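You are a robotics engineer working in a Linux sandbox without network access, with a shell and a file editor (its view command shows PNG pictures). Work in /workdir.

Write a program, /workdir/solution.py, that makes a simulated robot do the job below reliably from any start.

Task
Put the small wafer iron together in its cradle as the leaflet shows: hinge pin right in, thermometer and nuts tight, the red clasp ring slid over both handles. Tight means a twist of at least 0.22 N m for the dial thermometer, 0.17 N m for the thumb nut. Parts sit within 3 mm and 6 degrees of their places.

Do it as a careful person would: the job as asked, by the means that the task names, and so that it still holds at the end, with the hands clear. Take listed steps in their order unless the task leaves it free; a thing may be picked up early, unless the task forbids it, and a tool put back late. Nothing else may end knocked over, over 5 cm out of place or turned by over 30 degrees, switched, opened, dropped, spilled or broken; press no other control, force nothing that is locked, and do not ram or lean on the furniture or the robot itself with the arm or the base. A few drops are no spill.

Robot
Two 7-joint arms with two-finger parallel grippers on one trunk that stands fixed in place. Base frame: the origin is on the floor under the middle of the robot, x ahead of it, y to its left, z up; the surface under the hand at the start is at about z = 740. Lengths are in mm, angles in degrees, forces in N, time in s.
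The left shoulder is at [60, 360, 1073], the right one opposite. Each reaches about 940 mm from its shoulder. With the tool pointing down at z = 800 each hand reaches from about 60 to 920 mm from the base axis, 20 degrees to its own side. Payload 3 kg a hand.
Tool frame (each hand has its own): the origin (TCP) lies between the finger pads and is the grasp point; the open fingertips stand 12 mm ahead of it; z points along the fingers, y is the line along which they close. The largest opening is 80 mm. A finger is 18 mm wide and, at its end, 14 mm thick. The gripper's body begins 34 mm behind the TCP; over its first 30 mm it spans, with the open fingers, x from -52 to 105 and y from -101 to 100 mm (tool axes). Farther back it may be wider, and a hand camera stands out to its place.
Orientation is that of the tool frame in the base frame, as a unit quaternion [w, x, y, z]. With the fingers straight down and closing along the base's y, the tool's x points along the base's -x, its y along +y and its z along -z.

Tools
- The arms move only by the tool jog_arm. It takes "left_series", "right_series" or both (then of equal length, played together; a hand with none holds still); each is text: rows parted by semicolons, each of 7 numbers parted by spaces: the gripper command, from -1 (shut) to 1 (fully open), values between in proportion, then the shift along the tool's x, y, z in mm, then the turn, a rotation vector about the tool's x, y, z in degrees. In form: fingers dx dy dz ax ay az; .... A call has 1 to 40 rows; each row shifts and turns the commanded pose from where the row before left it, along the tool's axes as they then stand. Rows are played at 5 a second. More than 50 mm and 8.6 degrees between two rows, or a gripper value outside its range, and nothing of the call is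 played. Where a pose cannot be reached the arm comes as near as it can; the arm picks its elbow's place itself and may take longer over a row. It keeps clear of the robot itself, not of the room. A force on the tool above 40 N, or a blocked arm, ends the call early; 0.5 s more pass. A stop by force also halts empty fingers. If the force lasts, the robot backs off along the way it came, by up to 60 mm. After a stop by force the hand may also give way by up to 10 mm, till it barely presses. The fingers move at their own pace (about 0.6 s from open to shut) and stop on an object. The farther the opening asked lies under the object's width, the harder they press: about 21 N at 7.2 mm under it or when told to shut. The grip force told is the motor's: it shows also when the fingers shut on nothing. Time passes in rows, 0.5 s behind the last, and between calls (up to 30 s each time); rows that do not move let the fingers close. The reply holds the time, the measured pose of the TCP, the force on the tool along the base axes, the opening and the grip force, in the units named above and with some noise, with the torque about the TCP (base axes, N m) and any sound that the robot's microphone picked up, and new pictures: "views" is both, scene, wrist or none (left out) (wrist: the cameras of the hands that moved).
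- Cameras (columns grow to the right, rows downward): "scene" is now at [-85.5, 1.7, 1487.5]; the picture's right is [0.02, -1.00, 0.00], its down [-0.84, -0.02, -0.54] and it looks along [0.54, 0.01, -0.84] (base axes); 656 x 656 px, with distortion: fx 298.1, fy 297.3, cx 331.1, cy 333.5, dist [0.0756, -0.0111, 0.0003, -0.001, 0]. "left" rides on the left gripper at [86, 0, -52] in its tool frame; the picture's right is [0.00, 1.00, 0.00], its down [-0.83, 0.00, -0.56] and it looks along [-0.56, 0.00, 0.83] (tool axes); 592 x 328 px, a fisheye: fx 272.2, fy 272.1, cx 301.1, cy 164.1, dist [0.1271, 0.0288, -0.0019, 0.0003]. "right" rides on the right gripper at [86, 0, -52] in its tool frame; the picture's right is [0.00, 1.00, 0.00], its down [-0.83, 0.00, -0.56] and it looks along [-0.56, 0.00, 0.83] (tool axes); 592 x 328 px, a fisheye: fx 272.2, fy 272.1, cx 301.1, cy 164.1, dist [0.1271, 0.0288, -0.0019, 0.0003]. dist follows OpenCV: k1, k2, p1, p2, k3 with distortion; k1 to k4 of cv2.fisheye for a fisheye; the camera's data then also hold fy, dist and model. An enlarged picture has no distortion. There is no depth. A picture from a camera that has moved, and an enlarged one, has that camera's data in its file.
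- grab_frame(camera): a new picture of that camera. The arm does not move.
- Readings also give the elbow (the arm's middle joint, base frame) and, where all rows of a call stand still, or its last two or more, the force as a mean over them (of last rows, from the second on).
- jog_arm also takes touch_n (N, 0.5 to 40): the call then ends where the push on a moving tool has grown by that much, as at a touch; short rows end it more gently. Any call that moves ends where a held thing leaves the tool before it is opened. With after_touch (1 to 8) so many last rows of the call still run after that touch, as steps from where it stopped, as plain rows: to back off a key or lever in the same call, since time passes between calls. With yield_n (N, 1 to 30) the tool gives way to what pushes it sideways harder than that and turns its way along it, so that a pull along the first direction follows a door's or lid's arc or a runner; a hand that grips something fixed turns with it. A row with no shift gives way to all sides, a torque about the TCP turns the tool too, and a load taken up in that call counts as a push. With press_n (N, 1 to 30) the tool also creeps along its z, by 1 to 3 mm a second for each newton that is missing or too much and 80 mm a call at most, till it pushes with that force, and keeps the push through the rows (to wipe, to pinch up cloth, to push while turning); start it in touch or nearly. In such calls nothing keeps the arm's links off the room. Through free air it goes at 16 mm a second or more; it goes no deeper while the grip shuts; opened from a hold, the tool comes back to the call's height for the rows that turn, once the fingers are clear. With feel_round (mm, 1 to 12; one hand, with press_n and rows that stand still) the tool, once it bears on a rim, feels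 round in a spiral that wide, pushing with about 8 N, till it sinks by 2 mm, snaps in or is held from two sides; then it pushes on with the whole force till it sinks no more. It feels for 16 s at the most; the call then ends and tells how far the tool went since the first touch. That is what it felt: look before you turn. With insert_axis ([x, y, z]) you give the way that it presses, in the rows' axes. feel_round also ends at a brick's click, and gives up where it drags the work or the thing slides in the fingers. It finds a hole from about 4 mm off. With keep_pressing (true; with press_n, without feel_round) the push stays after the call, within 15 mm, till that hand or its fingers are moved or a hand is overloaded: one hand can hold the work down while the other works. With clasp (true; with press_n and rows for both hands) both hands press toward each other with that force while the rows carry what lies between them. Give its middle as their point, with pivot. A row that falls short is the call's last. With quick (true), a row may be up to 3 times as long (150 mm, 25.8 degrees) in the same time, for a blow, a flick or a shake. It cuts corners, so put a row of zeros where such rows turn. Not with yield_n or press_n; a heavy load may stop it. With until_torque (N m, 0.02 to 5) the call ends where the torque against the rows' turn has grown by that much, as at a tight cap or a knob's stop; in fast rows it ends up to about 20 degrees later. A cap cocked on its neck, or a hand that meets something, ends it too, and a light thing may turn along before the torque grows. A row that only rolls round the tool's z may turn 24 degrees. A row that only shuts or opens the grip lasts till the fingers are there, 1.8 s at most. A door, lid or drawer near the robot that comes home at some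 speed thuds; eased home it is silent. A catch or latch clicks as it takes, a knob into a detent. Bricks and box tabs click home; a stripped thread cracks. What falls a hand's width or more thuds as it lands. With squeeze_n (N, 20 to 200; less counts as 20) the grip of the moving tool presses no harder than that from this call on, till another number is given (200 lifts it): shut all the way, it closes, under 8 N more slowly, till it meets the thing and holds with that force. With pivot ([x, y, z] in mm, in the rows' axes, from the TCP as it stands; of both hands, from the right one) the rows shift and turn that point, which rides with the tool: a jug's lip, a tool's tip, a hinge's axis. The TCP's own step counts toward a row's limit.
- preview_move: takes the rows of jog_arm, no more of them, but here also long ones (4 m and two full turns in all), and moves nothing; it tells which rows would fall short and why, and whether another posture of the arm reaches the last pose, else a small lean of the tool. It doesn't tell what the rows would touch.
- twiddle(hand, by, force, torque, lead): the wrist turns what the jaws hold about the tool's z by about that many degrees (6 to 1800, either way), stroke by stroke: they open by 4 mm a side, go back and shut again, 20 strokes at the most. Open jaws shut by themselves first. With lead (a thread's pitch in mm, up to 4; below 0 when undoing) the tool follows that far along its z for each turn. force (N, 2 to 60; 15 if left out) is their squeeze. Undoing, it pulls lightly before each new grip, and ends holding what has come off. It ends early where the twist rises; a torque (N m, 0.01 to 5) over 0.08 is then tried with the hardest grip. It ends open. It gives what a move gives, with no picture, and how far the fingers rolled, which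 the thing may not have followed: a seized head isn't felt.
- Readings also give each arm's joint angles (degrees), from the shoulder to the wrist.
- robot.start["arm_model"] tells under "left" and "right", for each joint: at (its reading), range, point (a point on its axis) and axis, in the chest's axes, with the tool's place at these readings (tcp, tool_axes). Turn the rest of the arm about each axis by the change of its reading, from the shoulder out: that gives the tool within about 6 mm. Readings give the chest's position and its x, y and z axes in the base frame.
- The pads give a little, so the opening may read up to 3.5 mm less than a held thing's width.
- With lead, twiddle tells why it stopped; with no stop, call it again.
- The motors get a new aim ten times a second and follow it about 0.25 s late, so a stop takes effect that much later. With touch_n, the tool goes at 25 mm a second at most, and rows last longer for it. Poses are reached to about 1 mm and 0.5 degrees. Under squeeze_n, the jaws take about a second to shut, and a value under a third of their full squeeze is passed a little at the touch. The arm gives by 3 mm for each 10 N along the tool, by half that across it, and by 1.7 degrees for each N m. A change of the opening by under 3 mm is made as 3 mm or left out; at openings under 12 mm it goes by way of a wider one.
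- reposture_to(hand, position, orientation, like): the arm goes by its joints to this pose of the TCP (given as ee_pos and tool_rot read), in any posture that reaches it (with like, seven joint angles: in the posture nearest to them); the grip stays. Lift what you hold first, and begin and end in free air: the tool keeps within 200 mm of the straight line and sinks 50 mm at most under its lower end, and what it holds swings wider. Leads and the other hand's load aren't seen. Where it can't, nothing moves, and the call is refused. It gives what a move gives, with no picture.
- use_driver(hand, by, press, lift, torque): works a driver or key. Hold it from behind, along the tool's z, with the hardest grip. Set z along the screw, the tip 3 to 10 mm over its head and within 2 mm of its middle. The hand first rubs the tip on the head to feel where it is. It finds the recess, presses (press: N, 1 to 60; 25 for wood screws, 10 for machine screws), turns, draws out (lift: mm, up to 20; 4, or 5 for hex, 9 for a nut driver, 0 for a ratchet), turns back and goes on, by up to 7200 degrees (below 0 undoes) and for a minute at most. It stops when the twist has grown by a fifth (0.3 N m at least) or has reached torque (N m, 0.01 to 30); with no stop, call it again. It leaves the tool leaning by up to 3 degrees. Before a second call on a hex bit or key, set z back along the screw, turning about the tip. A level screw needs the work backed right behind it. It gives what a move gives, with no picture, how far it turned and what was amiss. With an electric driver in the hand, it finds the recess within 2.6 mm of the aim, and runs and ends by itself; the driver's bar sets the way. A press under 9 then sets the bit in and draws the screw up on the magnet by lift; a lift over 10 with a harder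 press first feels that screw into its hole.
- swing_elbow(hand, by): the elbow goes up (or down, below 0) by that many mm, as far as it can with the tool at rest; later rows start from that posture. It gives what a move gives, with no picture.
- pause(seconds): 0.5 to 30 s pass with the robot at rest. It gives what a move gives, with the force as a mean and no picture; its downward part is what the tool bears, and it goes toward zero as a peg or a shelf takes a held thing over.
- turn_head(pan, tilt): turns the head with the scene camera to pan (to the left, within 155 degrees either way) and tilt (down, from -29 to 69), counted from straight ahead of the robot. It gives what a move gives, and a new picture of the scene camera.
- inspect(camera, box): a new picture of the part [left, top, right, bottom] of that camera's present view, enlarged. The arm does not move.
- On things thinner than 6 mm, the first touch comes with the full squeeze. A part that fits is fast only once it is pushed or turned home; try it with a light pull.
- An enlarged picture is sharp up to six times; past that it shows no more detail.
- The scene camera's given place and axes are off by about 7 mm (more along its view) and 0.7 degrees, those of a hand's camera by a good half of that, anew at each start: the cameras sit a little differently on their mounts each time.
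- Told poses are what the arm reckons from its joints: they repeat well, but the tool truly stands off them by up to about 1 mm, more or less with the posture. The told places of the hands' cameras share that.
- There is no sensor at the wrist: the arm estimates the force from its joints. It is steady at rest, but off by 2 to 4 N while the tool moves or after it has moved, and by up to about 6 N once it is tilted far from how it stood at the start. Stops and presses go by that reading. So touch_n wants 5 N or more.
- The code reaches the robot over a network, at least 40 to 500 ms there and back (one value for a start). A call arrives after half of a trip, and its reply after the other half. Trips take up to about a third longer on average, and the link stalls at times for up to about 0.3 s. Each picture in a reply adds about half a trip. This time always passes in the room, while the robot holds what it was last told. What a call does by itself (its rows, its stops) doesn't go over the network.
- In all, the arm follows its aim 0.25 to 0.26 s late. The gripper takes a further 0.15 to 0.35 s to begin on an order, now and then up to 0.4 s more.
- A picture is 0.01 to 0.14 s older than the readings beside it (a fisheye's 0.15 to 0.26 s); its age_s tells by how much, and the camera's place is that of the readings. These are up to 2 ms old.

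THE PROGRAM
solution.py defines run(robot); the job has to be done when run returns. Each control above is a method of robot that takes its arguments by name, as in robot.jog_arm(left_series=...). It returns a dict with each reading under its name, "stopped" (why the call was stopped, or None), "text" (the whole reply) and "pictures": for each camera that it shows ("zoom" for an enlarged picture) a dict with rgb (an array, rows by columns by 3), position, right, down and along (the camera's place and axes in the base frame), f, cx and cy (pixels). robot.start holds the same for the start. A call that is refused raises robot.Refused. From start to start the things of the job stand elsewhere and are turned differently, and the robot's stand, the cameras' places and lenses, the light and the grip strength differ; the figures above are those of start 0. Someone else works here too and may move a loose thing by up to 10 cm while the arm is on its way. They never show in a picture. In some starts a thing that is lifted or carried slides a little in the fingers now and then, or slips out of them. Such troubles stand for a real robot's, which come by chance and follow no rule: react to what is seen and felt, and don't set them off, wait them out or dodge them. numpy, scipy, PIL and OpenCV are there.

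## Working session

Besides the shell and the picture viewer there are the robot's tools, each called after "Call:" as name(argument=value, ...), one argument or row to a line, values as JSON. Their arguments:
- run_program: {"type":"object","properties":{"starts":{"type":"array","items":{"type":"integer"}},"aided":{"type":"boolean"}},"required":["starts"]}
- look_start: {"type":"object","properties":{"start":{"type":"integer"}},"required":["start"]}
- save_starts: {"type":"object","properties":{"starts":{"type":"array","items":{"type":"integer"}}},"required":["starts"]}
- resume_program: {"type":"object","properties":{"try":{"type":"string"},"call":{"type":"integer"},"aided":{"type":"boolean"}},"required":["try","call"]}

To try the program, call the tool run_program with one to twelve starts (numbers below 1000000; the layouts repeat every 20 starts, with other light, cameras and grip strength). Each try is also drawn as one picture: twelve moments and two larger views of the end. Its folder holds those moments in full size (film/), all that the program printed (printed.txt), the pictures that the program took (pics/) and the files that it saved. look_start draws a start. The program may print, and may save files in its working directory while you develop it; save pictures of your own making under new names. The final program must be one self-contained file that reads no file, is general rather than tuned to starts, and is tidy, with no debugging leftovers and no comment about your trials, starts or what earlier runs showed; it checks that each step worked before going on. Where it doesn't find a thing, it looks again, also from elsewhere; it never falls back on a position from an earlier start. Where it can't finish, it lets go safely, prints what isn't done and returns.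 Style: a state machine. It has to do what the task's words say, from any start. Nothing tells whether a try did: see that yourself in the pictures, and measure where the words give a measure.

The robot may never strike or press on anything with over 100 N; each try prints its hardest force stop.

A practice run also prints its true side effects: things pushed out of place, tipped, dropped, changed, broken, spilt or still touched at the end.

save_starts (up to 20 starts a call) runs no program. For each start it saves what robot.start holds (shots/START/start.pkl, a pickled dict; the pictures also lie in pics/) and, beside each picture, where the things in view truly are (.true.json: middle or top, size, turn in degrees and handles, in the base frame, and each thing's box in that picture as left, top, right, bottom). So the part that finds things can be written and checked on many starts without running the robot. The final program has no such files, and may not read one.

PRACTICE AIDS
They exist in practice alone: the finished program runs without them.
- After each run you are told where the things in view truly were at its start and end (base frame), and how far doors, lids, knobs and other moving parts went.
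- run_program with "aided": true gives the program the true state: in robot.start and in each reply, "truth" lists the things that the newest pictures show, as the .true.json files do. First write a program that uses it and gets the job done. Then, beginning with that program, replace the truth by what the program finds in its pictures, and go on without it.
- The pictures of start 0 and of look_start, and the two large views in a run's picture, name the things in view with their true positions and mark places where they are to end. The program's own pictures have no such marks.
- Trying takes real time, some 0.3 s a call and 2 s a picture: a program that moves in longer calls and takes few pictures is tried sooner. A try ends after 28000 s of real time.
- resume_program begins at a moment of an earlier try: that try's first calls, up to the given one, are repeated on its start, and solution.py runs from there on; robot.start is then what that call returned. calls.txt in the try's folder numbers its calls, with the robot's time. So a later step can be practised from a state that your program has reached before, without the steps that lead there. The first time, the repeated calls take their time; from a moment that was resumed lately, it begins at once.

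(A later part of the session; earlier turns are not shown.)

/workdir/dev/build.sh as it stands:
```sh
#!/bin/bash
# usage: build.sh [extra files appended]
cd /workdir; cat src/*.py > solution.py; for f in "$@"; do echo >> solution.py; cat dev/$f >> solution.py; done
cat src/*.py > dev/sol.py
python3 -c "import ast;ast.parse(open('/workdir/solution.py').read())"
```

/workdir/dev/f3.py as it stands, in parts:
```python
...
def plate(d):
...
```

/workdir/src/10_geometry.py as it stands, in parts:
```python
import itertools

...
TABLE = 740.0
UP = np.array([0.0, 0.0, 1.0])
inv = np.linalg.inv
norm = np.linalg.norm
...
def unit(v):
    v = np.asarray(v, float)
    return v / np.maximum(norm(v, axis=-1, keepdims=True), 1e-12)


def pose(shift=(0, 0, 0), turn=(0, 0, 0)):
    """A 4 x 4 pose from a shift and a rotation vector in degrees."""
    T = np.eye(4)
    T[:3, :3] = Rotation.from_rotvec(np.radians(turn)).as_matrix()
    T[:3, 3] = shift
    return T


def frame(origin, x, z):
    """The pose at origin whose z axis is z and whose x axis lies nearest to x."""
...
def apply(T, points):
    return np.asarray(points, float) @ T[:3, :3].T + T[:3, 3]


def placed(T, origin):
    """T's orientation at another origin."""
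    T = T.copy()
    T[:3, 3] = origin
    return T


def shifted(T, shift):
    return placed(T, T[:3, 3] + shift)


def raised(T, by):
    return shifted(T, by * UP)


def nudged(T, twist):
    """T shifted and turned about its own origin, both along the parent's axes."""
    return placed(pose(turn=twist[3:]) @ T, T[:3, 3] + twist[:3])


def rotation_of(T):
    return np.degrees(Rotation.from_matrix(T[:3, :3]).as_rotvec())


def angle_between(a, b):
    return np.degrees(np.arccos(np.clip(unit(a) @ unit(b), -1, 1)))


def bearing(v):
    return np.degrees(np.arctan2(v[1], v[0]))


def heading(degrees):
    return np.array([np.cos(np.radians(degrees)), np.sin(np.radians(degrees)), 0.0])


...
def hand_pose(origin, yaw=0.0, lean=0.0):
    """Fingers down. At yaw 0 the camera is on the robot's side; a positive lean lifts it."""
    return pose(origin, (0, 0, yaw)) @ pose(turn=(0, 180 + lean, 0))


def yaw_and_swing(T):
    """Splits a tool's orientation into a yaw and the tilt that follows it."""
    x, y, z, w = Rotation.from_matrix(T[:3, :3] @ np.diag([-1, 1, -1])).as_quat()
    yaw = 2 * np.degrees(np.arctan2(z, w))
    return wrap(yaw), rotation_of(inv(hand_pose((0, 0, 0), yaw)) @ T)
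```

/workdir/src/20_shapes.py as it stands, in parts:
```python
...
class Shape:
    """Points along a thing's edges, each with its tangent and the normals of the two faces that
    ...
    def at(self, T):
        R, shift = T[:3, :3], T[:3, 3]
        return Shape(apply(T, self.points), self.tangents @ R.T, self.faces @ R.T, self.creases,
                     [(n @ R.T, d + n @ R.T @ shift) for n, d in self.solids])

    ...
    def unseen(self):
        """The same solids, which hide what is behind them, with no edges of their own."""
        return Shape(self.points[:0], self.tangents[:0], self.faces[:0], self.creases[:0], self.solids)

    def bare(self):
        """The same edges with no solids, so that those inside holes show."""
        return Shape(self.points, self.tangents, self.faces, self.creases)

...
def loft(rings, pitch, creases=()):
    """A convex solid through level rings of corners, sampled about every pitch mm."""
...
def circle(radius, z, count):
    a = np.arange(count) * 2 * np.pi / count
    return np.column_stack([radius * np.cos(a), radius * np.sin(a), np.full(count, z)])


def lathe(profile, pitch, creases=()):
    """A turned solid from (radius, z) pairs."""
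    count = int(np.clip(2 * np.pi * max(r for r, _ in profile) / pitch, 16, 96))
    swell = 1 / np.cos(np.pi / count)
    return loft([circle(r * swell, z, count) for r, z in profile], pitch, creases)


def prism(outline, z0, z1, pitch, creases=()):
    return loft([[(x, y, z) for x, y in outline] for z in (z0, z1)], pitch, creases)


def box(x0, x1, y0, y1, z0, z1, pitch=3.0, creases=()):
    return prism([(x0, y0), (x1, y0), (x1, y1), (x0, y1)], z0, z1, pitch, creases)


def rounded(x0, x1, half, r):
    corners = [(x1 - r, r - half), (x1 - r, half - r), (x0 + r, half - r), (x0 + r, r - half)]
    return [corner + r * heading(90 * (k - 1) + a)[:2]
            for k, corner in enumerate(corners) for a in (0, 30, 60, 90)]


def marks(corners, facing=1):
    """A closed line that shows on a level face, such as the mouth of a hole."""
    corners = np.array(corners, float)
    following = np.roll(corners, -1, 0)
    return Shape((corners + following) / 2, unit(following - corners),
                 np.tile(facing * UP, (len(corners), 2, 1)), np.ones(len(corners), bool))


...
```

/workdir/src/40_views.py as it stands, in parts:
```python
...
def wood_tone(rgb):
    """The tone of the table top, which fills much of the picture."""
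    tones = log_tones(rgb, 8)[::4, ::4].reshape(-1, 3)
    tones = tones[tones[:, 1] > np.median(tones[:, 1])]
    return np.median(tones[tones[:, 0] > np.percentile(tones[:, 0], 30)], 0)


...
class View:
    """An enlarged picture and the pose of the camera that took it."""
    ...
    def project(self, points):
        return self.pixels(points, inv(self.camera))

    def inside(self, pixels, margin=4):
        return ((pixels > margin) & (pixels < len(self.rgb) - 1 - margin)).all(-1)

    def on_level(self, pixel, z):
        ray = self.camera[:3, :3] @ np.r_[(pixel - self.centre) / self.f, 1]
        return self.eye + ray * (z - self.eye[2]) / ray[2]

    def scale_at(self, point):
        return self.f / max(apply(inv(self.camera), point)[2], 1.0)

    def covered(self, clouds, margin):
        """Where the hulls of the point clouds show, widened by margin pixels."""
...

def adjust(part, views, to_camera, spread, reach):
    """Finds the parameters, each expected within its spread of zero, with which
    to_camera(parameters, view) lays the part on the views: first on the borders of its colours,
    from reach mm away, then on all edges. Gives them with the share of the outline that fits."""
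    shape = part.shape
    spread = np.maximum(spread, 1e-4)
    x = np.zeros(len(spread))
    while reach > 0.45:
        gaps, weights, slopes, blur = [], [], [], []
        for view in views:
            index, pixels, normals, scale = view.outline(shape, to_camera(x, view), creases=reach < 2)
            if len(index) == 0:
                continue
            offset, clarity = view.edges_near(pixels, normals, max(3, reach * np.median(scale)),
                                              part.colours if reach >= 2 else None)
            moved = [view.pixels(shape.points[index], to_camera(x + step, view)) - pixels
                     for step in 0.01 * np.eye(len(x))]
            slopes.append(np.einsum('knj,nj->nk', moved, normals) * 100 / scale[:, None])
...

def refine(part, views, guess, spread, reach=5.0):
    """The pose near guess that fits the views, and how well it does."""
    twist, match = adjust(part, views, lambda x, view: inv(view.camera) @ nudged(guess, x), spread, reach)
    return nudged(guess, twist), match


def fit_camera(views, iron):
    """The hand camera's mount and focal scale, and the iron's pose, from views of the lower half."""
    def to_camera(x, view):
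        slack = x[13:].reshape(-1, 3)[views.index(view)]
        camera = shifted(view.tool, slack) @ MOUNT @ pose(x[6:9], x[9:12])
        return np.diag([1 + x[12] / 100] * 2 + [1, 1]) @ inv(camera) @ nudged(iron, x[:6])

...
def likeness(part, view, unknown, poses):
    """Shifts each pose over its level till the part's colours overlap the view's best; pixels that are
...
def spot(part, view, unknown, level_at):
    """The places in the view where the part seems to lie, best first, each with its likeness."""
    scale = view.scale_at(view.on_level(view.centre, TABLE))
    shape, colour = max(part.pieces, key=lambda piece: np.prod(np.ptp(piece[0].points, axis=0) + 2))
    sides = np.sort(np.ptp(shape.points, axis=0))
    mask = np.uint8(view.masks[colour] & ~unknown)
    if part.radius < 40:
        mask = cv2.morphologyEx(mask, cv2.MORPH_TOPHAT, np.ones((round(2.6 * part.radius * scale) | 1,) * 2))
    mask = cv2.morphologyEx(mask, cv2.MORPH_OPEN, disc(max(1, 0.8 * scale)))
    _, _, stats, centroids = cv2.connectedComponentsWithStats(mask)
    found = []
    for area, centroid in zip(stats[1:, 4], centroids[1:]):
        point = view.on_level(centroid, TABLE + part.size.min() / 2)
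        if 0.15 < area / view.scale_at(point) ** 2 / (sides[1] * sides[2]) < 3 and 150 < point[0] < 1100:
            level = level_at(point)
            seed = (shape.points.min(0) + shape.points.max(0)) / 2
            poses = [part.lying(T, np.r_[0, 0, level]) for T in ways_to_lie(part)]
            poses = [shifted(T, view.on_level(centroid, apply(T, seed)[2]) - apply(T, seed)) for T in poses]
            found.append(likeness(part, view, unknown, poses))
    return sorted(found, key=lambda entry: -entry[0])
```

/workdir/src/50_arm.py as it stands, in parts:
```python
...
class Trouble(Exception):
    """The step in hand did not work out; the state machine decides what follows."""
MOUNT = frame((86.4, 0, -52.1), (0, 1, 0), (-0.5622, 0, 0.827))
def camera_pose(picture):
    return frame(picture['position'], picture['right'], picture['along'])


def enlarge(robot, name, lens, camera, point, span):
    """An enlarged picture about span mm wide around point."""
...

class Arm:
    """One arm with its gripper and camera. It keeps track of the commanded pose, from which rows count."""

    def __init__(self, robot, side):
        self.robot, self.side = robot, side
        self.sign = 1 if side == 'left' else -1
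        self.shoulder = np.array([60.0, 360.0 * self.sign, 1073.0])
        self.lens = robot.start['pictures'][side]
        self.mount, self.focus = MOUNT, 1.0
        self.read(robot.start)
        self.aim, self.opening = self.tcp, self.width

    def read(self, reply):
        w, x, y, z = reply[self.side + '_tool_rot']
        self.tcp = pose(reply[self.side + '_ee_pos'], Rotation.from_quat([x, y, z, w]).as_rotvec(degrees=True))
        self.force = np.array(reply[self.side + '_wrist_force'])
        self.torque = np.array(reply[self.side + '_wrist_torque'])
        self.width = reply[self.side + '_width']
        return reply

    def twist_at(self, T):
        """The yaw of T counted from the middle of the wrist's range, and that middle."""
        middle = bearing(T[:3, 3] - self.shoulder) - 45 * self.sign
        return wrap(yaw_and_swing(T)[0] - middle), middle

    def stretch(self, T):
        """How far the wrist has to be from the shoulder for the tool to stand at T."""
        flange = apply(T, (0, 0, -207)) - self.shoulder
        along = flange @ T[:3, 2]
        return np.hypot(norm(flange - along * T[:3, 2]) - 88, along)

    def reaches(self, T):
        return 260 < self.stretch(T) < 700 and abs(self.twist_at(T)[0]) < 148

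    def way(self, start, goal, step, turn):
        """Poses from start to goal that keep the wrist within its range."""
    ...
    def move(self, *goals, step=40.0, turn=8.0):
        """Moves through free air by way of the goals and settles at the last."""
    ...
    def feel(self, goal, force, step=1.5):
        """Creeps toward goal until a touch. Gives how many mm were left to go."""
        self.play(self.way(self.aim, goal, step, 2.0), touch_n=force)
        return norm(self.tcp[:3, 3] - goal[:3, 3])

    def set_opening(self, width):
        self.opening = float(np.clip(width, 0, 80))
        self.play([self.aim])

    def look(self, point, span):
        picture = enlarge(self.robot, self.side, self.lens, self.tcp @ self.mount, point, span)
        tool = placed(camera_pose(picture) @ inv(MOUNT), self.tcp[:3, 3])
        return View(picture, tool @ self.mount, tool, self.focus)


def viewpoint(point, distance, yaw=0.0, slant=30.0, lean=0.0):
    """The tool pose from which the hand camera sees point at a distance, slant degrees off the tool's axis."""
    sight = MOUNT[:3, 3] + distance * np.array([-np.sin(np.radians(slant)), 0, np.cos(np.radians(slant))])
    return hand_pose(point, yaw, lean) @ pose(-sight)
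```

```bash
cd /workdir; cat > src/30_models.py <<'E'


# ---------------------------------------------------------------- the things of the job

def spins(step):
    return [pose(turn=(0, 0, a)) for a in range(0, 360, step)]


def either_way_up(twins, height):
    return twins + [pose((0, 0, height), (180, 0, 0)) @ twin for twin in twins]


class Part:
    """A kind of thing: its convex pieces with their colours, the edges that show on it, the turns
    with which it can rest on a level top, and its twins, the poses that map it onto itself."""

    def __init__(self, name, pieces, edges=None, hull=(), rests=((0, 0, 0),), twins=(np.eye(4),)):
        self.name, self.pieces, self.twins = name, pieces, twins
        self.round = len(twins) > 4
        self.rests = [pose(turn=turn) for turn in rests]
        self.painted = sum(shape for shape, _ in pieces)
        self.edges = edges or self.painted
        self.colours = ' '.join(sorted({colour for _, colour in pieces}))
        self.cloud = np.concatenate([self.edges.points, *hull])
        self.low, self.high = self.cloud.min(0), self.cloud.max(0)
        self.centre = (self.low + self.high) / 2
        self.radius = norm(self.cloud - self.centre, axis=1).max()

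    def middle(self, T):
        return apply(T, self.centre)

    def foot(self, T):
        return apply(T, self.cloud)[:, 2].min()

    def lying(self, orientation, spot):
        """The pose with that orientation in which the part lies on spot."""
        T = shifted(orientation, spot - self.middle(orientation))
        return raised(T, spot[2] - self.foot(T))

    def hulls(self, T):
        return [apply(T, shape.points) for shape, _ in self.pieces]


# The iron's frame has its origin under the middle of the lower half, x along the handles, z up.
# The plate's frame lies the same way under the plate. All other parts have z along their hole or shaft.
CRADLE_HEIGHT = 24.0
BOARD_HEIGHT = 8.0
HINGE = np.array([-94.0, 0.0, 20.4])
STUDS = (145.0, 205.0)


def tongue(half, z0, z1):
    return prism([(234, -half), (259, -half), (265.6, -5.2), (265.6, 5.2), (259, half), (234, half)], z0, z1, 2.5)


def cradle():
    shape = box(-82, 80, -82, 82, -CRADLE_HEIGHT, 0) + box(80, 203, -29, 29, -CRADLE_HEIGHT, 0)
    for a in (45, 135, 225, 315):
        shape += box(72, 83, -15, 15, 0, 9).at(pose(turn=(0, 0, a)))
    return shape + box(163, 193, 14.5, 26, 0, 8) + box(163, 193, -26, -14.5, 0, 8)


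def lower_half():
    lug = lathe([(7.9, 14), (8.9, 15), (8.9, 20.8), (7.9, 21.8)], 2)
    sleeve = loft([[(x, y, z) for x, y in rounded(119.5 + i, 234.5 - i, 14 - i, 3.2 - i)]
                   for i, z in [(2.5, 0), (0.7, 0.7), (0, 2.5), (0, 10.2), (0.7, 12), (2.5, 12.7)]], 4)
    black = [lathe([(71.6, 2.5), (71.6, 12.6)], 4.5, creases=[1]), box(-104.3, -66, -21.8, 21.8, 0, 7, 2.5),
             lug.at(pose(HINGE, (90, 0, 0))), lug.at(pose(HINGE, (-90, 0, 0))), tongue(7.4, 3.1, 11.2), sleeve]
    bar = box(66, 120, -11, 11, 6, 9.5)
    return Part('lower half', [(bar, 'pale')] + [(shape, 'black') for shape in black],
                sum(black) + bar + rim(66.8, 12.6, count=48) + cradle().unseen(), hull=[cradle().points])


def upper_plate():
    knuckle = lathe([(7, -13), (8, -12), (8, 12), (7, 13)], 2).at(pose((-94, 0, 8.5), (90, 0, 0)))
    black = [lathe([(71.2, 1), (71.2, 11), (69.7, 12.5)], 4.5), box(-87, -66, -12.2, 12.2, 5.5, 12.4, 2.5), knuckle]
    stud = lathe([(2.9, 12.3), (2.9, 49.5), (1.8, 51)], 2)
    pale = [box(70, 234.4, -11, 11, 11.8, 12.3), tongue(7.9, 11.8, 12.3),
            lathe([(11.1, 12.5), (11.1, 31.6), (9.1, 33.7)], 2, creases=[0, 1]),
            lathe([(2.9, 33.7), (2.9, 44), (1.8, 45.5)], 2)] + [stud.at(pose((x, 0, 0))) for x in STUDS]
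    return Part('upper plate', [(shape, 'black') for shape in black] + [(shape, 'pale') for shape in pale],
                hull=[circle(66, 0, 48)])


def hinge_pin():
    return Part('hinge pin', [(lathe([(2.45, 17.9), (2.45, 65.8), (1, 69.9)], 1.5), 'pale'),
                              (lathe([(6.9, 0), (7.85, 1), (7.85, 16.9), (6.9, 17.9)], 2), 'brass')],
                rests=[(0, 96, 0)], twins=spins(15))


def heat_cover():
    sheet, hub = lathe([(67.8, 2.5), (67.8, 4)], 5), lathe([(16.1, 8.4), (16.1, 22.4)], 2.5, creases=[1])
    return Part('heat cover', [(sheet, 'pale'), (hub, 'pale')], sheet + hub + rim(11.3, 22.4, count=32),
                hull=[circle(16, 0, 24)], twins=spins(15))


def thermometer():
    face = lathe([(21, 21.3), (20.3, 24)], 2.5, creases=[1])
    return Part('thermometer', [(face, 'pale')], face + rim(18.35, 24, count=40),
                hull=[circle(15, 0, 32), circle(21.5, 11, 48)], twins=spins(15))


def spacer():
    body = lathe([(7.8, 0), (8.4, 0.6), (8.4, 9.4), (7.8, 10)], 1.5, creases=[0, 3])
    return Part('spacer', [(body, 'pale')], body.bare() + rim(3.55, 9) + rim(3.55, 1, -1),
                rests=[(0, 0, 0), (0, 90, 0)], twins=either_way_up(spins(15), 10))


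def handle_grip():
    outline = rounded(-53.5, 53.5, 14.8, 8.2)
    holes = sum(rim(3.6, 12.5).at(pose((x, 0, 0))) for x in (-30, 30))
    return Part('handle grip', [(prism(outline, 9, 13.4, 3), 'black')],
                prism(outline, 0.6, 13.4, 3, creases=[1]).bare() + holes, hull=[circle(14, 0, 8)], twins=spins(180))


def thumb_nut():
    body = lathe([(10.4, 0), (11.3, 1.4), (11.3, 10.6), (10.4, 12)], 1.8, creases=[0, 3])
    return Part('thumb nut', [(body, 'brass')], body + rim(3.2, 12) + rim(3.2, 0, -1),
                rests=[(0, 0, 0), (0, 90, 0)], twins=either_way_up(spins(15), 12))


def clasp_ring():
    walls = [box(-13.3, 13.3, -11.7, -8.9, -6.65, 6.65), box(-13.3, -10.85, -8.9, 8.9, -6.65, 6.65)]
    mouth = marks([(x, y, 6.65) for x, y in rounded(-10.85, 10.85, 8.9, 0.1)], 1.5)
    outside = box(-13.3, 13.3, -11.7, 11.7, -6.65, 6.65, 1.5, creases=[0, 1]).bare()
    return Part('clasp ring', [(wall.at(T), 'red') for wall in walls for T in spins(180)],
                outside + mouth + mouth.at(pose(turn=(180, 0, 0))),
                rests=[(0, 0, 0), (0, 90, 0), (90, 0, 0)], twins=either_way_up(spins(180), 0))


def parts_board():
    top = [(x, y, BOARD_HEIGHT) for x in range(-102, 105, 6) for y in range(-72, 75, 6)]
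    return Part('parts board', [(box(-105, 105, -75, 75, 0, BOARD_HEIGHT, 4), 'brown')], hull=[top],
                twins=spins(180))


def leaflet():
    """Its frame lies under the middle of the lower edge, with x to the back."""
    slope = pose(turn=(0, 27, 0))
    face = apply(slope, [(0, y, z) for y in range(-210, 211, 12) for z in range(0, 297, 12)])
    stand = [(x, y, z) for x in range(0, 200, 12) for y in (-210, 210) for z in range(0, min(2 * x, 265) + 1, 12)]
    return Part('leaflet', [(box(0, 2, -210, 210, 0, 297, 8).at(slope), 'pale')], hull=[face, stand])


LOWER, PLATE, PIN, COVER, DIAL = lower_half(), upper_plate(), hinge_pin(), heat_cover(), thermometer()
SPACER, GRIP, NUT, RING = spacer(), handle_grip(), thumb_nut(), clasp_ring()
BOARD, LEAFLET = parts_board(), leaflet()
E
python3 - <<'E'
s=open('/workdir/src/20_shapes.py').read()
s=s[:s.index('def marks(')]+'''def marks(corners, pitch, facing=1):
    """A closed line that shows on a level face, such as the mouth of a hole."""
    corners = np.array(corners, float)
    samples = [(a + (b - a) * (j + 0.5) / count, unit(b - a))
               for a, b in zip(corners, np.roll(corners, -1, 0))
               for count in [round(norm(b - a) / pitch)] for j in range(count)]
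    return Shape(*map(np.array, zip(*samples)), np.tile(facing * UP, (len(samples), 2, 1)),
                 np.ones(len(samples), bool))


def rim(radius, z, facing=1, count=24):
    return marks(circle(radius / np.cos(np.pi / count), z, count), 2 * np.pi * radius / count, facing)
'''
open('/workdir/src/20_shapes.py','w').write(s)
s=open('/workdir/src/40_views.py').read()
s=s.replace('''    tones = tones[tones[:, 1] > np.median(tones[:, 1])]
''','''    tones = tones[tones[:, 1] > 0.75 * np.percentile(tones[:, 1], 90)]
''')
s=s.replace("def adjust(part, views, to_camera, spread, reach):","def adjust(part, views, to_camera, spread, reach, screens=0):")
s=s.replace('''from reach mm away, then on all edges. Gives them with the share of the outline that fits."""
    shape = part.shape
''','''from reach mm away, then on all edges. screens are shapes in the part's frame that hide some of it.
    Gives the parameters with the share of the outline that fits."""
''')
s=s.replace('''        gaps, weights, slopes, blur = [], [], [], []
''','''        shape = screens + (part.painted if reach >= 2 else part.edges)
        gaps, weights, slopes, blur = [], [], [], []
''')
s=s.replace('''def refine(part, views, guess, spread, reach=5.0):
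    """The pose near guess that fits the views, and how well it does."""
    twist, match = adjust(part, views, lambda x, view: inv(view.camera) @ nudged(guess, x), spread, reach)
''','''def refine(part, views, guess, spread, reach=5.0, screens=None):
    """The pose near guess that fits the views, and how well it does. screens are in the base frame."""
    twist, match = adjust(part, views, lambda x, view: inv(view.camera) @ nudged(guess, x), spread, reach,
                          screens.unseen().at(inv(guess)) if screens else 0)
''')
s=s.replace("TABLE + part.size.min() / 2","TABLE + 10")
open('/workdir/src/40_views.py','w').write(s)

s=open('/workdir/src/50_arm.py').read()
s=s.replace('''class Arm:
    """One arm''','''class Head:
    """The scene camera, turned to the table."""

    def __init__(self, robot):
        self.robot = robot
        self.lens = robot.turn_head(pan=0, tilt=48)['pictures']['scene']
        self.correction, self.wood = np.eye(4), None

    def look(self, point, span):
        picture = enlarge(self.robot, 'scene', self.lens, camera_pose(self.lens), point, span)
        if self.wood is None:
            self.wood = wood_tone(picture['rgb'])
        return View(picture, self.correction @ camera_pose(picture), self.wood)


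class Arm:
    """One arm''')
s=s.replace("self.mount, self.focus = MOUNT, 1.0\n","self.mount, self.focus, self.wood = MOUNT, 1.0, None\n        self.home = hand_pose((380, 560 * self.sign, 1050))\n")
s=s.replace("260 < self.stretch(T) < 700","195 < self.stretch(T) < 700")
s=s.replace('''        return View(picture, tool @ self.mount, tool, self.focus)''','''        if self.wood is None:
            self.wood = wood_tone(picture['rgb'])
        return View(picture, tool @ self.mount, self.wood, tool, self.focus)''')
open('/workdir/src/50_arm.py','w').write(s)
E
cat > src/60_plans.py <<'E'


# ---------------------------------------------------------------- holds, steps and room for the hand

FINGERTIP = 12.6


def hand_boxes(width, opening):
    """Boxes (lowest and highest corner) that the gripper fills while it closes from opening to width."""
    half = [((-9.5, width / 2, -8), (9.5, opening / 2 + 14.5, FINGERTIP - 1.5)),
            ((-11, width / 2, -40), (11, opening / 2 + 24, -8))]
    mirrored = [((x0, -y1, z0), (x1, -y0, z1)) for (x0, y0, z0), (x1, y1, z1) in half]
    return np.array(half + mirrored + [((-35, -104, -110), (35, 104, -32)), ((-55, -60, -110), (108, 60, -42)),
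                                       ((-65, -65, -300), (65, 65, -100))], float)


def clearance(tool, boxes, cloud):
    """How far the boxes, riding on the tool, are from the table top and the points of the cloud."""
    gap = tool[2, 3] + (boxes * tool[2, :3]).min(1).sum(1).min() - TABLE
    points = apply(inv(tool), cloud)
    for low, high in boxes:
        near = points[((points > low - gap) & (points < high + gap)).all(1)]
        gap = min(gap, norm(near - np.clip(near, low, high), axis=1).min(initial=np.inf))
    return gap


class Holds:
    """The ways to take a part by two sides that lie width apart. Each is the tool's pose in the part's
    frame and a price. The pads meet the part at pad, and the fingertips go on past it by a depth."""

    def __init__(self, width, pad, depths, leans=(0,), turns=((0, 180, 0),), shifts=((0, 0, 0),)):
        self.width = width
        self.ways = [(pose(np.add(pad, shift), turn) @ pose(turn=(0, lean, 0)) @ pose((0, 0, depth - FINGERTIP)),
                      abs(lean) / 15 + (depths[0] - depth) / 1.5 + norm(shift) / 10)
                     for depth, lean, turn, shift in itertools.product(depths, leans, turns, shifts)]


LEANS = (0, -15, 15, -30, 30, 45)
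HOLDS = {
    PLATE: Holds(22, (0, 0, 23), [9], turns=[(127.28, 127.28, 0), (-127.28, 127.28, 0)]),
    PIN: Holds(15.5, (0, 0, 5.5), [5.5, 3.5, 1.5], LEANS, turns=[(127.28, 0, -127.28)]),
    COVER: Holds(32, (0, 0, 15.5), [5.5, 3], LEANS),
    DIAL: Holds(43, (0, 0, 18), [7, 4], LEANS),
    SPACER: Holds(16.8, (0, 0, 5), [3.3, 1.5, 0, -1.5], LEANS),
    GRIP: Holds(30, (0, 0, 7), [5, 3, 1], LEANS, shifts=[(x, 0, 0) for x in (0, -18, 18, -36, 36)]),
    NUT: Holds(22.5, (0, 0, 6), [3.5, 1.5, 0, -1.5], LEANS),
    RING: Holds(23.6, (0, 0, 0), [5, 2.5, 0.5], LEANS + (60,), turns=[(0, -90, 0)],
                shifts=[(x, 0, z) for x in (0, 4) for z in (0, -4, 4)]),
}


class Step:
    """One step of the leaflet. The part comes along entry, from run_up mm away, to its seat, which is
    given in the frame of the base. A torque means that it is screwed on."""

    def __init__(self, part, base, seat, run_up, entry=(0, 0, -1), push=7.0, torque=None):
        self.part, self.base, self.seat = part, base, seat
        self.run_up, self.entry, self.push, self.torque = run_up, np.array(entry, float), push, torque
        self.done = False


def leaflet_steps():
    return [Step(PLATE, LOWER, pose((0, 0, 11.5)), 28, push=10),
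            Step(PIN, LOWER, frame(HINGE - (0, 39.7, 0), UP, (0, 1, 0)), 60, entry=(0, 1, 0), push=20),
            Step(COVER, PLATE, pose((0, 0, 12.5)), 42),
            Step(DIAL, PLATE, pose((0, 0, 34.9)), 20, torque=0.22),
            *[Step(SPACER, PLATE, pose((x, 0, 12.3)), 47) for x in STUDS],
            Step(GRIP, PLATE, pose((np.mean(STUDS), 0, 22.3)), 37),
            *[Step(NUT, PLATE, pose((x, 0, 36.3)), 23, torque=0.17) for x in STUDS],
            Step(RING, LOWER, frame((241.4, 0, 13.5), UP, (1, 0, 0)), 40, entry=(-1, 0, 0), push=20)]


def stance(arm, part, T, hold, opening, cloud):
    """The best tool pose, with its price, for holding the part at T in that way; None if there is none."""
    boxes = hand_boxes(HOLDS[part].width, opening)
    tools = [T @ twin @ hold for twin in part.twins]
    options = [(abs(arm.twist_at(tool)[0]) / 100 + max(0, arm.stretch(tool) - 660) / 20, tool) for tool in tools
               if tool[2, 2] < -0.45 and arm.reaches(tool) and arm.reaches(raised(tool, 50))]
    best = None
    for price, tool in sorted(options, key=lambda option: option[0]):
        if best and best[0] <= price:
            break
        gap = clearance(tool, boxes, cloud)
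        price += max(0, 2.8 - gap) * 2 + max(0, 8 - clearance(raised(tool, 5), boxes, cloud)) / 2
        if gap > 1.8 and (best is None or price < best[0]):
            best = price, tool
    return best


Plan = collections.namedtuple('Plan', 'price arm take opening put')


def plan_move(arms, part, start, goal, cloud_for, upright=False):
    """The best plan to take the part at start and let go of it at goal(arm); None if there is none."""
    best, width = None, HOLDS[part].width
    for arm in arms:
        here, there = (near(cloud_for(arm), part.middle(T), 260) for T in (start, goal(arm)))
        for hold, price in sorted(HOLDS[part].ways, key=lambda way: way[1]):
            if (best and best.price <= price) or (upright and hold[2, 2] > -0.999):
                continue
            put = stance(arm, part, goal(arm), hold, width + 6, there)
            for opening, extra in ((width + 14, 0), (width + 7, 1.5)) if put else ():
                take = stance(arm, part, start, hold, opening, here)
                if take and (best is None or price + extra + take[0] + put[0] < best.price):
                    best = Plan(price + extra + take[0] + put[0], arm, take[1], opening, put[1])
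    return best


def near(cloud, point, distance):
    return cloud[norm(cloud - point, axis=1) < distance]


def find_route(arm, goal, boxes, cloud):
    """Corners of a way to goal: up, across with room to spare, and down."""
    start = arm.aim
    for pull, level, turn_early in itertools.product((0, 70, 140), (0, 800, 830, 860, 890, 930, 1000, 1060),
                                                     (False, True)):
        first, last = (raised(T, max(0, level - T[2, 3])) for T in (start, goal))
        corners = [first]
        if pull:
            corners.append(shifted(first, (-pull, 0, 0)))
        if turn_early:
            corners.append(placed(last, corners[-1][:3, 3]))
        if pull:
            corners.append(shifted(last, (-pull, 0, 0)))
        corners.append(last)
        poses = [T for a, b in zip(corners, corners[1:]) for T in arm.way(a, b, 20, 5)]
        if all(arm.stretch(T) < 705 and clearance(T, boxes, cloud) > 12 for T in [first] + poses):
            return corners + [goal]
    raise Trouble(f'the {arm.side} arm has no free way')
E
sed -i 's/^import itertools/import collections\nimport itertools/' src/10_geometry.py
cat > src/70_bench.py <<'E'


# ---------------------------------------------------------------- what is known of the table

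Thing = collections.namedtuple('Thing', 'part pose trust')
FLAT = [6, 6, 0, 0, 0, 10]
COLUMNS = np.concatenate([circle(105, z, 40) + (60, y, 0) for y in (-360, 360) for z in range(740, 1100, 15)])


class Bench:
    """Where the iron, the leaflet and the loose things are, and which steps are done."""

    def __init__(self):
        self.steps = leaflet_steps()
        self.iron = {}                      # the iron's pose as each arm reckons it
        self.plate = self.steps[0].seat     # the plate's pose on the iron
        self.leaflet = None
        self.things = []

    def base(self, part, arm=None):
        iron = self.iron.get(arm, self.iron[None])
        return iron @ self.plate if part is PLATE else iron

    def seat(self, step, arm=None):
        return self.base(step.base, arm) @ step.seat

    def assembled(self, arm=None, before=None):
        """The parts of the iron with their poses: as it stands, or as it will before a step."""
        steps = self.steps[:self.steps.index(before)] if before else [step for step in self.steps if step.done]
        return [(LOWER, self.base(LOWER, arm))] + [
            (step.part, self.base(PLATE, arm) if step.part is PLATE else self.seat(step, arm)) for step in steps]

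    def wanted(self, part):
        return 1 if part is BOARD else sum(step.part is part and not step.done for step in self.steps)

    def loose(self, part):
        return [thing for thing in self.things if thing.part is part]

    def missing(self):
        return [step.part for step in self.steps if len(self.loose(step.part)) < self.wanted(step.part)]

    def forget(self, thing):
        self.things = [other for other in self.things if other is not thing]

    def cloud(self, arm=None, without=None, before=None):
        """Points on all that a hand has to keep clear of."""
        gone = [step.part for step in self.steps[:self.steps.index(before)]] if before else []
        others = [thing[:2] for thing in self.things if thing is not without and thing.part not in gone]
        return np.concatenate([COLUMNS] + [apply(T, part.cloud) for part, T in
                                           self.assembled(arm, before) + [(LEAFLET, self.leaflet)] + others])

    def level_at(self, point):
        on_board = any((abs(apply(inv(board.pose), point)[:2]) < BOARD.high[:2]).all() for board in self.loose(BOARD))
        return TABLE + BOARD_HEIGHT * on_board

    def standing(self):
        return [hull for part, T in self.assembled() + [(LEAFLET, self.leaflet)] for hull in part.hulls(T)]

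    def take_stock(self, view, hand=()):
        """Notes the loose things that the view shows, large ones first. hand are hulls that block it."""
        margin = 2.5 * view.scale_at(view.on_level(view.centre, TABLE)) + 1
        unknown = view.covered(self.standing() + list(hand), margin)
        for part in (BOARD, PLATE, COVER, GRIP, PIN, DIAL, RING, NUT, SPACER):
            for score, T in spot(part, view, unknown, self.level_at if part is not BOARD else lambda _: TABLE
                                 ) if self.wanted(part) else ():
                if score > 0.4 and -720 < (T - self.base(LOWER))[1, 3] < 480:
                    T, match = refine(part, [view], T, FLAT, 3 + part.radius / 15)
                    in_view = view.inside(view.project(apply(T, part.cloud))).mean()
                    self.note(Thing(part, T, score * match * in_view))
            if part is not BOARD:
                unknown |= view.covered([hull for thing in self.loose(part) for hull in part.hulls(thing.pose)], margin)

    def note(self, thing):
        """Keeps the most trusted sightings, as many of a kind as are still wanted."""
        part, kept = thing.part, []
        for other in sorted(self.loose(part) + [thing] * (thing.trust > 0.2), key=lambda other: -other.trust):
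            if all(norm(part.middle(other.pose) - part.middle(better.pose)) > 1.5 * part.radius for better in kept):
                kept.append(other)
        self.things = [other for other in self.things if other.part is not part] + kept[:self.wanted(part)]
E
cat > src/80_job.py <<'E'


# ---------------------------------------------------------------- the state machine

def fingers(tool, width):
    """The two fingers as shapes in the base frame."""
    return [box(-10, 10, y0, y1, -45, FINGERTIP + 0.5, 20).at(tool)
            for y0, y1 in ((width / 2 - 0.5, width / 2 + 22), (-width / 2 - 22, -width / 2 + 0.5))]


def block(part, T):
    """The box round a part."""
    return box(*np.column_stack([part.low, part.high]).ravel(), 50).at(T)


def squared(part, T):
    """The same pose without the noise of a fit: a part that nearly rests flat does so exactly, and a
    round one has its x axis as high as it can be."""
    middle = part.middle(T)
    for rest in part.rests:
        down = min((twin[:3, :3] @ rest[2, :3] for twin in part.twins), key=lambda up: -up @ T[2, :3])
        if part is not PIN and angle_between(down, T[2, :3]) < 4:
            axis = np.cross(T[:3, :3] @ down, UP)
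            T = pose(turn=np.degrees(axis)) @ T
    if part.round:
        T = frame(T[:3, 3], UP if abs(T[2, 2]) < 0.999 else (1, 0, 0), T[:3, 2])
    return shifted(T, middle - part.middle(T))


class Job:
    """Each state is a method that does its share and gives the next state; None ends the job."""

    def __init__(self, robot):
        self.robot = robot
        self.arms = [Arm(robot, 'left'), Arm(robot, 'right')]
        self.bench = Bench()
        self.head = None
        self.arm = None         # the arm that is out over the table
        self.step = None        # the step for which a part is being fetched
        self.thing = None       # that part as it lay
        self.plan = None
        self.held = None        # its pose in the tool's frame while it is in the hand
        self.troubles = collections.Counter()

    # ------------------------------------------------------------ moving and looking

    def travel(self, goal):
        arm = self.arm
        boxes = hand_boxes(arm.width, max(arm.width, arm.opening))
        if self.held is not None:
            load = apply(self.held, self.step.part.cloud)
            boxes = np.concatenate([boxes, [(load.min(0), load.max(0))]])
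        pace = dict(step=25, turn=6) if self.held is not None else {}
        arm.move(*find_route(arm, goal, boxes, self.bench.cloud(arm)), **pace)

    def use(self, arm):
        """Makes room for arm by sending the other one home."""
        if self.arm not in (arm, None):
            self.travel(self.arm.home)
        self.arm = arm

    def vantage(self, arm, point, distance, yaw):
        """A pose within reach and with room to spare from which the arm's camera sees point."""
        cloud, boxes = near(self.bench.cloud(arm), point, 450), hand_boxes(0, 80)
        for turn, more, (slant, lean) in itertools.product(
                (0, -25, 25, -50, 50), (0, 50), ((30, 0), (42, 0), (15, 0), (42, -15), (42, -30), (30, 20))):
            tool = viewpoint(point, distance + more, yaw + turn, slant, lean)
            if arm.reaches(tool) and clearance(tool, boxes, cloud) > 20:
                return tool
        return None

    def look_from(self, point, distance, yaw, span):
        tool = self.vantage(self.arm, point, distance, yaw)
        if tool is None:
            return None
        self.travel(tool)
        return self.arm.look(point, span)

    def take_stock(self, view):
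        self.bench.take_stock(view, [finger.points for finger in fingers(view.tool, self.arm.width)])

    def screens(self, but=None):
        """What may hide a part from the working hand's camera."""
        shapes = fingers(self.arm.tcp, self.arm.width)
        shapes += [part.painted.at(T) for part, T in self.bench.assembled(self.arm) if part is not but]
        if self.held is not None and but is not self.step.part:
            shapes.append(block(self.step.part, self.arm.tcp @ self.held))
        return sum(shapes)

    # ------------------------------------------------------------ states

    def find_iron(self):
        for arm in self.arms:
            arm.opening = 80.0
            arm.move(arm.home)
        self.head = Head(self.robot)
        for aside in (0, 300, -300):
            view = self.head.look((620, aside, 780), 1300)
            nothing = view.covered([], 0)
            for score, guess in spot(LOWER, view, nothing, lambda _: TABLE + CRADLE_HEIGHT)[:2]:
                iron, match = refine(LOWER, [view], placed(guess, (*guess[:2, 3], TABLE + CRADLE_HEIGHT)), FLAT, 12)
                if score > 0.55 and match > 0.5:
                    behind = [pose((iron[0, 3] + 150, iron[1, 3] - 60, TABLE), (0, 0, a)) for a in range(-24, 25, 4)]
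                    guess = likeness(LEAFLET, view, nothing, behind)[1]
                    self.bench.leaflet = refine(LEAFLET, [view], guess, [30, 30, 0, 0, 0, 6], 25)[0]
                    self.bench.iron[None] = iron
                    return self.calibrate
        raise Trouble('the iron is not in sight')

    def calibrate(self):
        """Each hand views the lower half from several sides to learn how its camera sits."""
        bench = self.bench
        seen = bench.iron[None]
        for arm in self.arms:
            self.use(arm)
            ahead = bearing(seen[:3, 3] - arm.shoulder) / 2
            end = -75 if arm.sign * seen[1, 0] < 0 else 235
            sights = [(70, 300, ahead, 460), (0, 220, ahead + 65, 260), (0, 220, ahead - 65, 260),
                      (end, 160, ahead + 40, 130), (end, 160, ahead - 40, 130)]
            views = [self.look_from(apply(seen, (x, 0, 10)), *how) for x, *how in sights]
            arm.mount, arm.focus, bench.iron[arm], match = fit_camera([view for view in views if view], seen)
            if match < 0.6:
                raise Trouble(f'the {arm.side} camera does not agree with the iron')
        bench.iron[None] = bench.iron[self.arms[0]]
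        self.use(None)
        self.head.wood = None
        view = self.head.look(apply(seen, (80, 0, 0)), 560)
        start = seen @ inv(bench.iron[None]) @ view.camera
        twist, _ = adjust(LOWER, [view], lambda x, _: inv(nudged(inv(seen @ inv(bench.iron[None])) @ view.camera, x))
                          @ bench.iron[None], [7, 7, 9, 0.7, 0.7, 0.7], 10)
        self.head.correction = nudged(bench.iron[None] @ inv(seen) @ view.camera, twist) @ inv(view.camera)
        bench.leaflet = raised(bench.iron[None] @ inv(seen) @ bench.leaflet, 0)
        return self.survey

    def survey(self):
        """Finds the loose things anew: with the head, and with the hands where the head misses some."""
        bench = self.bench
        self.use(None)
        bench.things = []
        centre = bench.base(LOWER)[:3, 3]
        for aside in (-90, -420, 240):
            bench.take_stock(self.head.look(centre + (-70, aside, -20), 620))
        for ahead, aside in [(60, -170), (60, 130)] + list(itertools.product((-200, 0, 130), (-420, -200, 0, 220))):
            if not bench.missing():
                break
            point = centre + (ahead, aside, -20)
            self.use(min(self.arms, key=lambda arm: norm(point - arm.shoulder)))
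            view = self.look_from(point, 260, 0, 380)
            if view:
                self.take_stock(view)
        return self.choose

    def choose(self):
        """Picks the part to fetch next."""
        bench = self.bench
        to_do = [step for step in bench.steps if not step.done]
        if not to_do:
            return self.finish
        self.step = to_do[0]
        things = bench.loose(self.step.part)
        if not things:
            raise Trouble(f'the {self.step.part.name} is not in sight')
        self.thing = max(things, key=lambda thing: thing.trust)
        self.plan = self.plan_fetch()
        return self.measure

    def plan_fetch(self):
        step, thing, bench = self.step, self.thing, self.bench
        plan = plan_move(self.arms, step.part, thing.pose, lambda arm: bench.seat(step, arm),
                         lambda arm: bench.cloud(arm, without=thing), upright=step.torque is not None)
        if plan is None:
            raise Trouble(f'no hand can take the {step.part.name}')
        return plan

    def measure(self):
        """Finds just how the part lies, from two sides."""
        part, bench = self.step.part, self.bench
        self.use(self.plan.arm)
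        point = part.middle(self.thing.pose)
        distance, span = 150 + part.radius, 50 + 2.4 * part.radius
        ahead = bearing(point - self.arm.shoulder) / 2
        views = [self.look_from(point, distance, ahead + turn, span) for turn in (-35, 35)]
        views = [view for view in views if view]
        screens = sum(part.painted.at(T) for part, T in bench.assembled(self.arm))
        spread = [8, 8, 5, 12, 12, 12] if part.radius < 40 else [8, 8, 2, 2, 2, 8]
        guesses = [self.thing.pose]
        T, match = refine(part, views, self.thing.pose, spread, 10, screens)
        if match < 0.75 and part.radius < 40:
            for axis, rest in itertools.product(range(0, 360, 45), (30, 60)):
                guess = pose(turn=rest * heading(axis)) @ T
                guess = shifted(guess, part.middle(T) - part.middle(guess))
                T, match = max((T, match), refine(part, views, guess, spread, 4, screens), key=lambda fit: fit[1])
        bench.forget(self.thing)
        if match < 0.45:
            raise Trouble(f'the {part.name} is not where it was')
        self.thing = Thing(part, squared(part, T), 1.0)
        bench.note(self.thing)
        self.plan = self.plan_fetch()
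        return self.grasp if self.plan.arm is self.arm else self.measure

    def grasp(self):
        arm, part, plan = self.arm, self.step.part, self.plan
        hold = inv(self.thing.pose) @ plan.take
        back = pose((0, 0, -45))
        arm.opening = plan.opening
        self.travel(plan.take @ back)
        view = arm.look(part.middle(self.thing.pose), 40 + 2.4 * part.radius)
        T, match = refine(part, [view], self.thing.pose, [2, 2, 0.2, 0, 0, 0 if part.round else 1], 4, self.screens())
        if match < 0.4:
            raise Trouble(f'the {part.name} has been moved')
        take = T @ hold
        arm.move(take @ back, take @ pose((0, 0, -32)))
        if arm.feel(take, 8, 2.5) > 2:
            raise Trouble(f'something is in the way of the {part.name}')
        arm.set_opening(0)
        if abs(arm.width - HOLDS[part].width + 1) > 3:
            raise Trouble(f'the fingers missed the {part.name}')
        self.bench.forget(self.thing)
        self.held = inv(arm.tcp) @ T
        arm.move(raised(arm.aim, 25), step=6)
        return self.insert

    def gauge(self, view):
        """Finds how the part sits in the fingers now."""
        arm, part, held = self.arm, self.step.part, self.held
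        twist, match = adjust(part, [view], lambda x, _: inv(arm.mount) @ nudged(held, x), [0.7, 0.3, 1.5, 0.5, 4, 1], 4,
                              sum(fingers(inv(held), arm.width)).unseen())
        if match < 0.35 or arm.width < HOLDS[part].width - 5:
            raise Trouble(f'the {part.name} has slipped')
        self.held = nudged(held, twist)

    def insert(self):
        arm, step, part, bench = self.arm, self.step, self.step.part, self.bench
        twin = min(part.twins, key=lambda twin: norm(rotation_of(
            inv(self.plan.put) @ bench.seat(step, arm) @ twin @ inv(self.held))))

        def tool(short):
            entry = bench.base(step.base, arm)[:3, :3] @ step.entry
            return shifted(bench.seat(step, arm) @ twin @ inv(self.held), -short * entry)

        self.travel(tool(step.run_up))
        view = arm.look(part.middle(arm.tcp @ self.held), min(400, 70 + 2.4 * part.radius))
        self.gauge(view)
        if step.base is PLATE:
            self.follow_plate(view)
        arm.move(tool(step.run_up), tool(step.run_up - 3))
        left = arm.feel(tool(-1.5), step.push)
        if step.torque:
            return self.tighten
        if left > 3:
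            raise Trouble(f'the {part.name} stuck {left:.0f} mm short')
        return self.let_go

    def follow_plate(self, view):
        bench, arm = self.bench, self.arm
        T, match = refine(PLATE, [view], bench.base(PLATE, arm), [0.6, 0.6, 0.2, 0.1, 0.1, 0.5], 1.9, self.screens(PLATE))
        if match > 0.3:
            bench.plate = inv(bench.base(LOWER, arm)) @ T

    def tighten(self):
        arm, step = self.arm, self.step
        for _ in range(5):
            reply = arm.read(self.robot.twiddle(hand=arm.side, by=1800, lead=1.0, torque=1.4 * step.torque))
            arm.aim, arm.opening = arm.tcp, arm.width
            if 'twist' in reply['text']:
                break
        return self.let_go

    def let_go(self):
        arm = self.arm
        arm.set_opening(HOLDS[self.step.part].width + 6)
        self.held = None
        arm.move(arm.aim @ pose((0, 0, -50)), step=10)
        return self.check

    def check(self):
        arm, step, part, bench = self.arm, self.step, self.step.part, self.bench
        seat = bench.seat(step, arm)
        view = arm.look(part.middle(seat), min(400, 50 + 2.4 * part.radius))
        T, match = refine(part, [view], seat, [1, 1, 1, 1, 1, 1], 1.9, self.screens())
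        if part is PLATE:
            bench.plate = inv(bench.base(LOWER, arm)) @ T
        step.done = True
        return self.choose

    def finish(self):
        self.use(None)
        return None


def run(robot):
    job = Job(robot)
    state = job.find_iron
    while state:
        state = state()
E
cat > dev/log.py <<'E'
import pickle, time, traceback, os
np.set_printoptions(precision=2,suppress=True,linewidth=200)
LOGF=open('log.txt','a'); NV=[0]; JOB=[None]; KEEP={}
def log(*a):
    print(*a,file=LOGF); LOGF.flush()
def pp(T): return f'{T[:3,3].round(1)} r{rotation_of(T).round(1)}'
_View=View.__init__
def _vi(self,picture,camera,wood,tool=None,focus=1.0):
    _View(self,picture,camera,wood,tool,focus); NV[0]+=1; self.n=NV[0]
    with open('views.pkl','ab') as f: pickle.dump(dict(n=self.n,png=cv2.imencode('.jpg',self.rgb[...,::-1],[1,97,cv2.IMWRITE_JPEG_SAMPLING_FACTOR,cv2.IMWRITE_JPEG_SAMPLING_FACTOR_444])[1],f=picture['f'],cx=picture['cx'],cy=picture['cy'],camera=camera,wood=wood,tool=tool,focus=focus),f)
View.__init__=_vi
_adjust=adjust; QUIET=[0]
def adjust(part,views,to_camera,spread,reach,screens=0):
    x,m=_adjust(part,views,to_camera,spread,reach,screens)
    if not QUIET[0]:
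        log('    fit',part.name,[v.n for v in views],np.round(x[:13],2),round(m,2))
        with open('fits.pkl','ab') as f:
            for v in views: pickle.dump((v.n,part.name,m,v.outline(screens+part.edges,to_camera(x,v))[1].astype(np.float32),v.camera@to_camera(x,v)),f)
    return x,m
_ts=Bench.take_stock
def _take(self,view,hand=()):
    QUIET[0]=1; t=time.process_time(); _ts(self,view,hand); QUIET[0]=0
    log('    stock',view.n,f'{time.process_time()-t:.1f}s',' '.join(f'{t.part.name}({t.part.middle(t.pose)[0]:.0f},{t.part.middle(t.pose)[1]:.0f} {t.trust:.2f})' for t in self.things))
Bench.take_stock=_take
_pm=plan_move
def plan_move(arms,part,*a,**k):
    t=time.process_time(); p=_pm(arms,part,*a,**k)
    f=lambda T:f'{T[:3,3].round(0)} yaw {yaw_and_swing(T)[0]:.0f} sw {yaw_and_swing(T)[1][:2].round(0)}'
    log('    plan',part.name,f'{time.process_time()-t:.1f}s',p and f'{p.arm.side} {p.price:.1f} open {p.opening} take {f(p.take)} put {f(p.put)}')
    return p
class Spy:
    def __init__(s,r): s.r=r; s.start=r.start; s.Refused=r.Refused; s.n=0
    def __getattr__(s,name):
        def call(**k):
            s.n+=1; r=getattr(s.r,name)(**k)
            opts={a:b for a,b in k.items() if 'series' not in a}
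            if name in('jog_arm','twiddle','pause'):
                h='left' if 'left_series' in k or k.get('hand')=='left' else 'right'
                if opts or r['stopped'] or VERBOSE:
                    log(f'  #{s.n} t={r["clock"]:.0f}',name,opts,h,np.array(r[h+'_ee_pos']),'F',np.array(r[h+'_wrist_force']),'w',r[h+'_width'],r['stopped'] or '')
                    extra=[l for l in r['text'].split('\n') if not l.startswith(('clock','left_','right_','chest','head'))]
                    if name=='twiddle' or 'feel_round' in k or 'sound' in r['text']: log('      |',' | '.join(extra)[:500])
            return r
        return call
VERBOSE=False
def drive(job,state,until=None):
    while state:
        log(f'== {state.__name__} {job.step.part.name if job.step else ""} (call {job.robot.n})')
        if until and until(job,state): return state
        t=time.process_time()
        try: state=state()
        except Trouble as e:
            log('!! trouble',e); print('trouble',e,'call',job.robot.n); return None
        snap(job,state)
def snap(job,state):
    os.makedirs('snap',exist_ok=True)
def run(robot):
    job=Job(Spy(robot))
    try: drive(job,job.find_iron)
    except Exception: log(traceback.format_exc()); print(traceback.format_exc()[-600:])
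E
dev/build.sh log.py; cd dev; python3 -c "
from off import *
print(rotation_of(pose(turn=(127.28,127.28,0))), pose(turn=(127.28,127.28,0)), pose(turn=(127.28,0,-127.28)), pose(turn=(0,-90,0)))
for p in (LOWER,PLATE,PIN,COVER,DIAL,SPACER,GRIP,NUT,RING,BOARD,LEAFLET): print(p.name,len(p.cloud),p.low,p.high,p.radius)
"
```

```text
[-127.28 -127.28   -0.  ] [[ 0.  1. -0.  0.]
 [ 1.  0.  0.  0.]
 [ 0. -0. -1.  0.]
 [ 0.  0.  0.  1.]] [[ 0. -0. -1.  0.]
 [ 0. -1.  0.  0.]
 [-1. -0.  0.  0.]
 [ 0.  0.  0.  1.]] [[ 0. -0. -1.  0.]
 [ 0.  1. -0.  0.]
 [ 1.  0.  0.  0.]
 [ 0.  0.  0.  1.]]
lower half 2952 [-104.3  -82.   -24. ] [265.6   82.    29.35] 186.2571663408443
upper plate 2844 [-102.    -71.24    0.  ] [265.6   71.24  51.  ] 185.00762950239726
hinge pin 944 [-7.92 -7.92  0.  ] [ 7.92  7.92 69.9 ] 35.62460526097097
heat cover 631 [-67.8  -67.83   0.  ] [67.85 67.83 22.4 ] 68.37888597693954
thermometer 276 [-21.5 -21.5   0. ] [21.5 21.5 24. ] 23.58156059297179
spacer 468 [-8.4  -8.43  0.  ] [ 8.43  8.43 10.  ] 9.497657087403839
handle grip 280 [-53.5 -14.8   0. ] [53.5 14.8 13.4] 54.14628334428874
thumb nut 477 [-11.3  -11.33   0.  ] [11.34 11.33 12.  ] 12.217436073637845
clasp ring 276 [-13.3  -11.7   -6.65] [13.3  11.7   6.65] 18.674079216065813
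parts board 1243 [-105.  -75.    0.] [105.  75.   8.] 129.05037776000503
leaflet 1778 [   0.   -210.     -0.91] [192.   210.   264.63] 266.0391948265207
```

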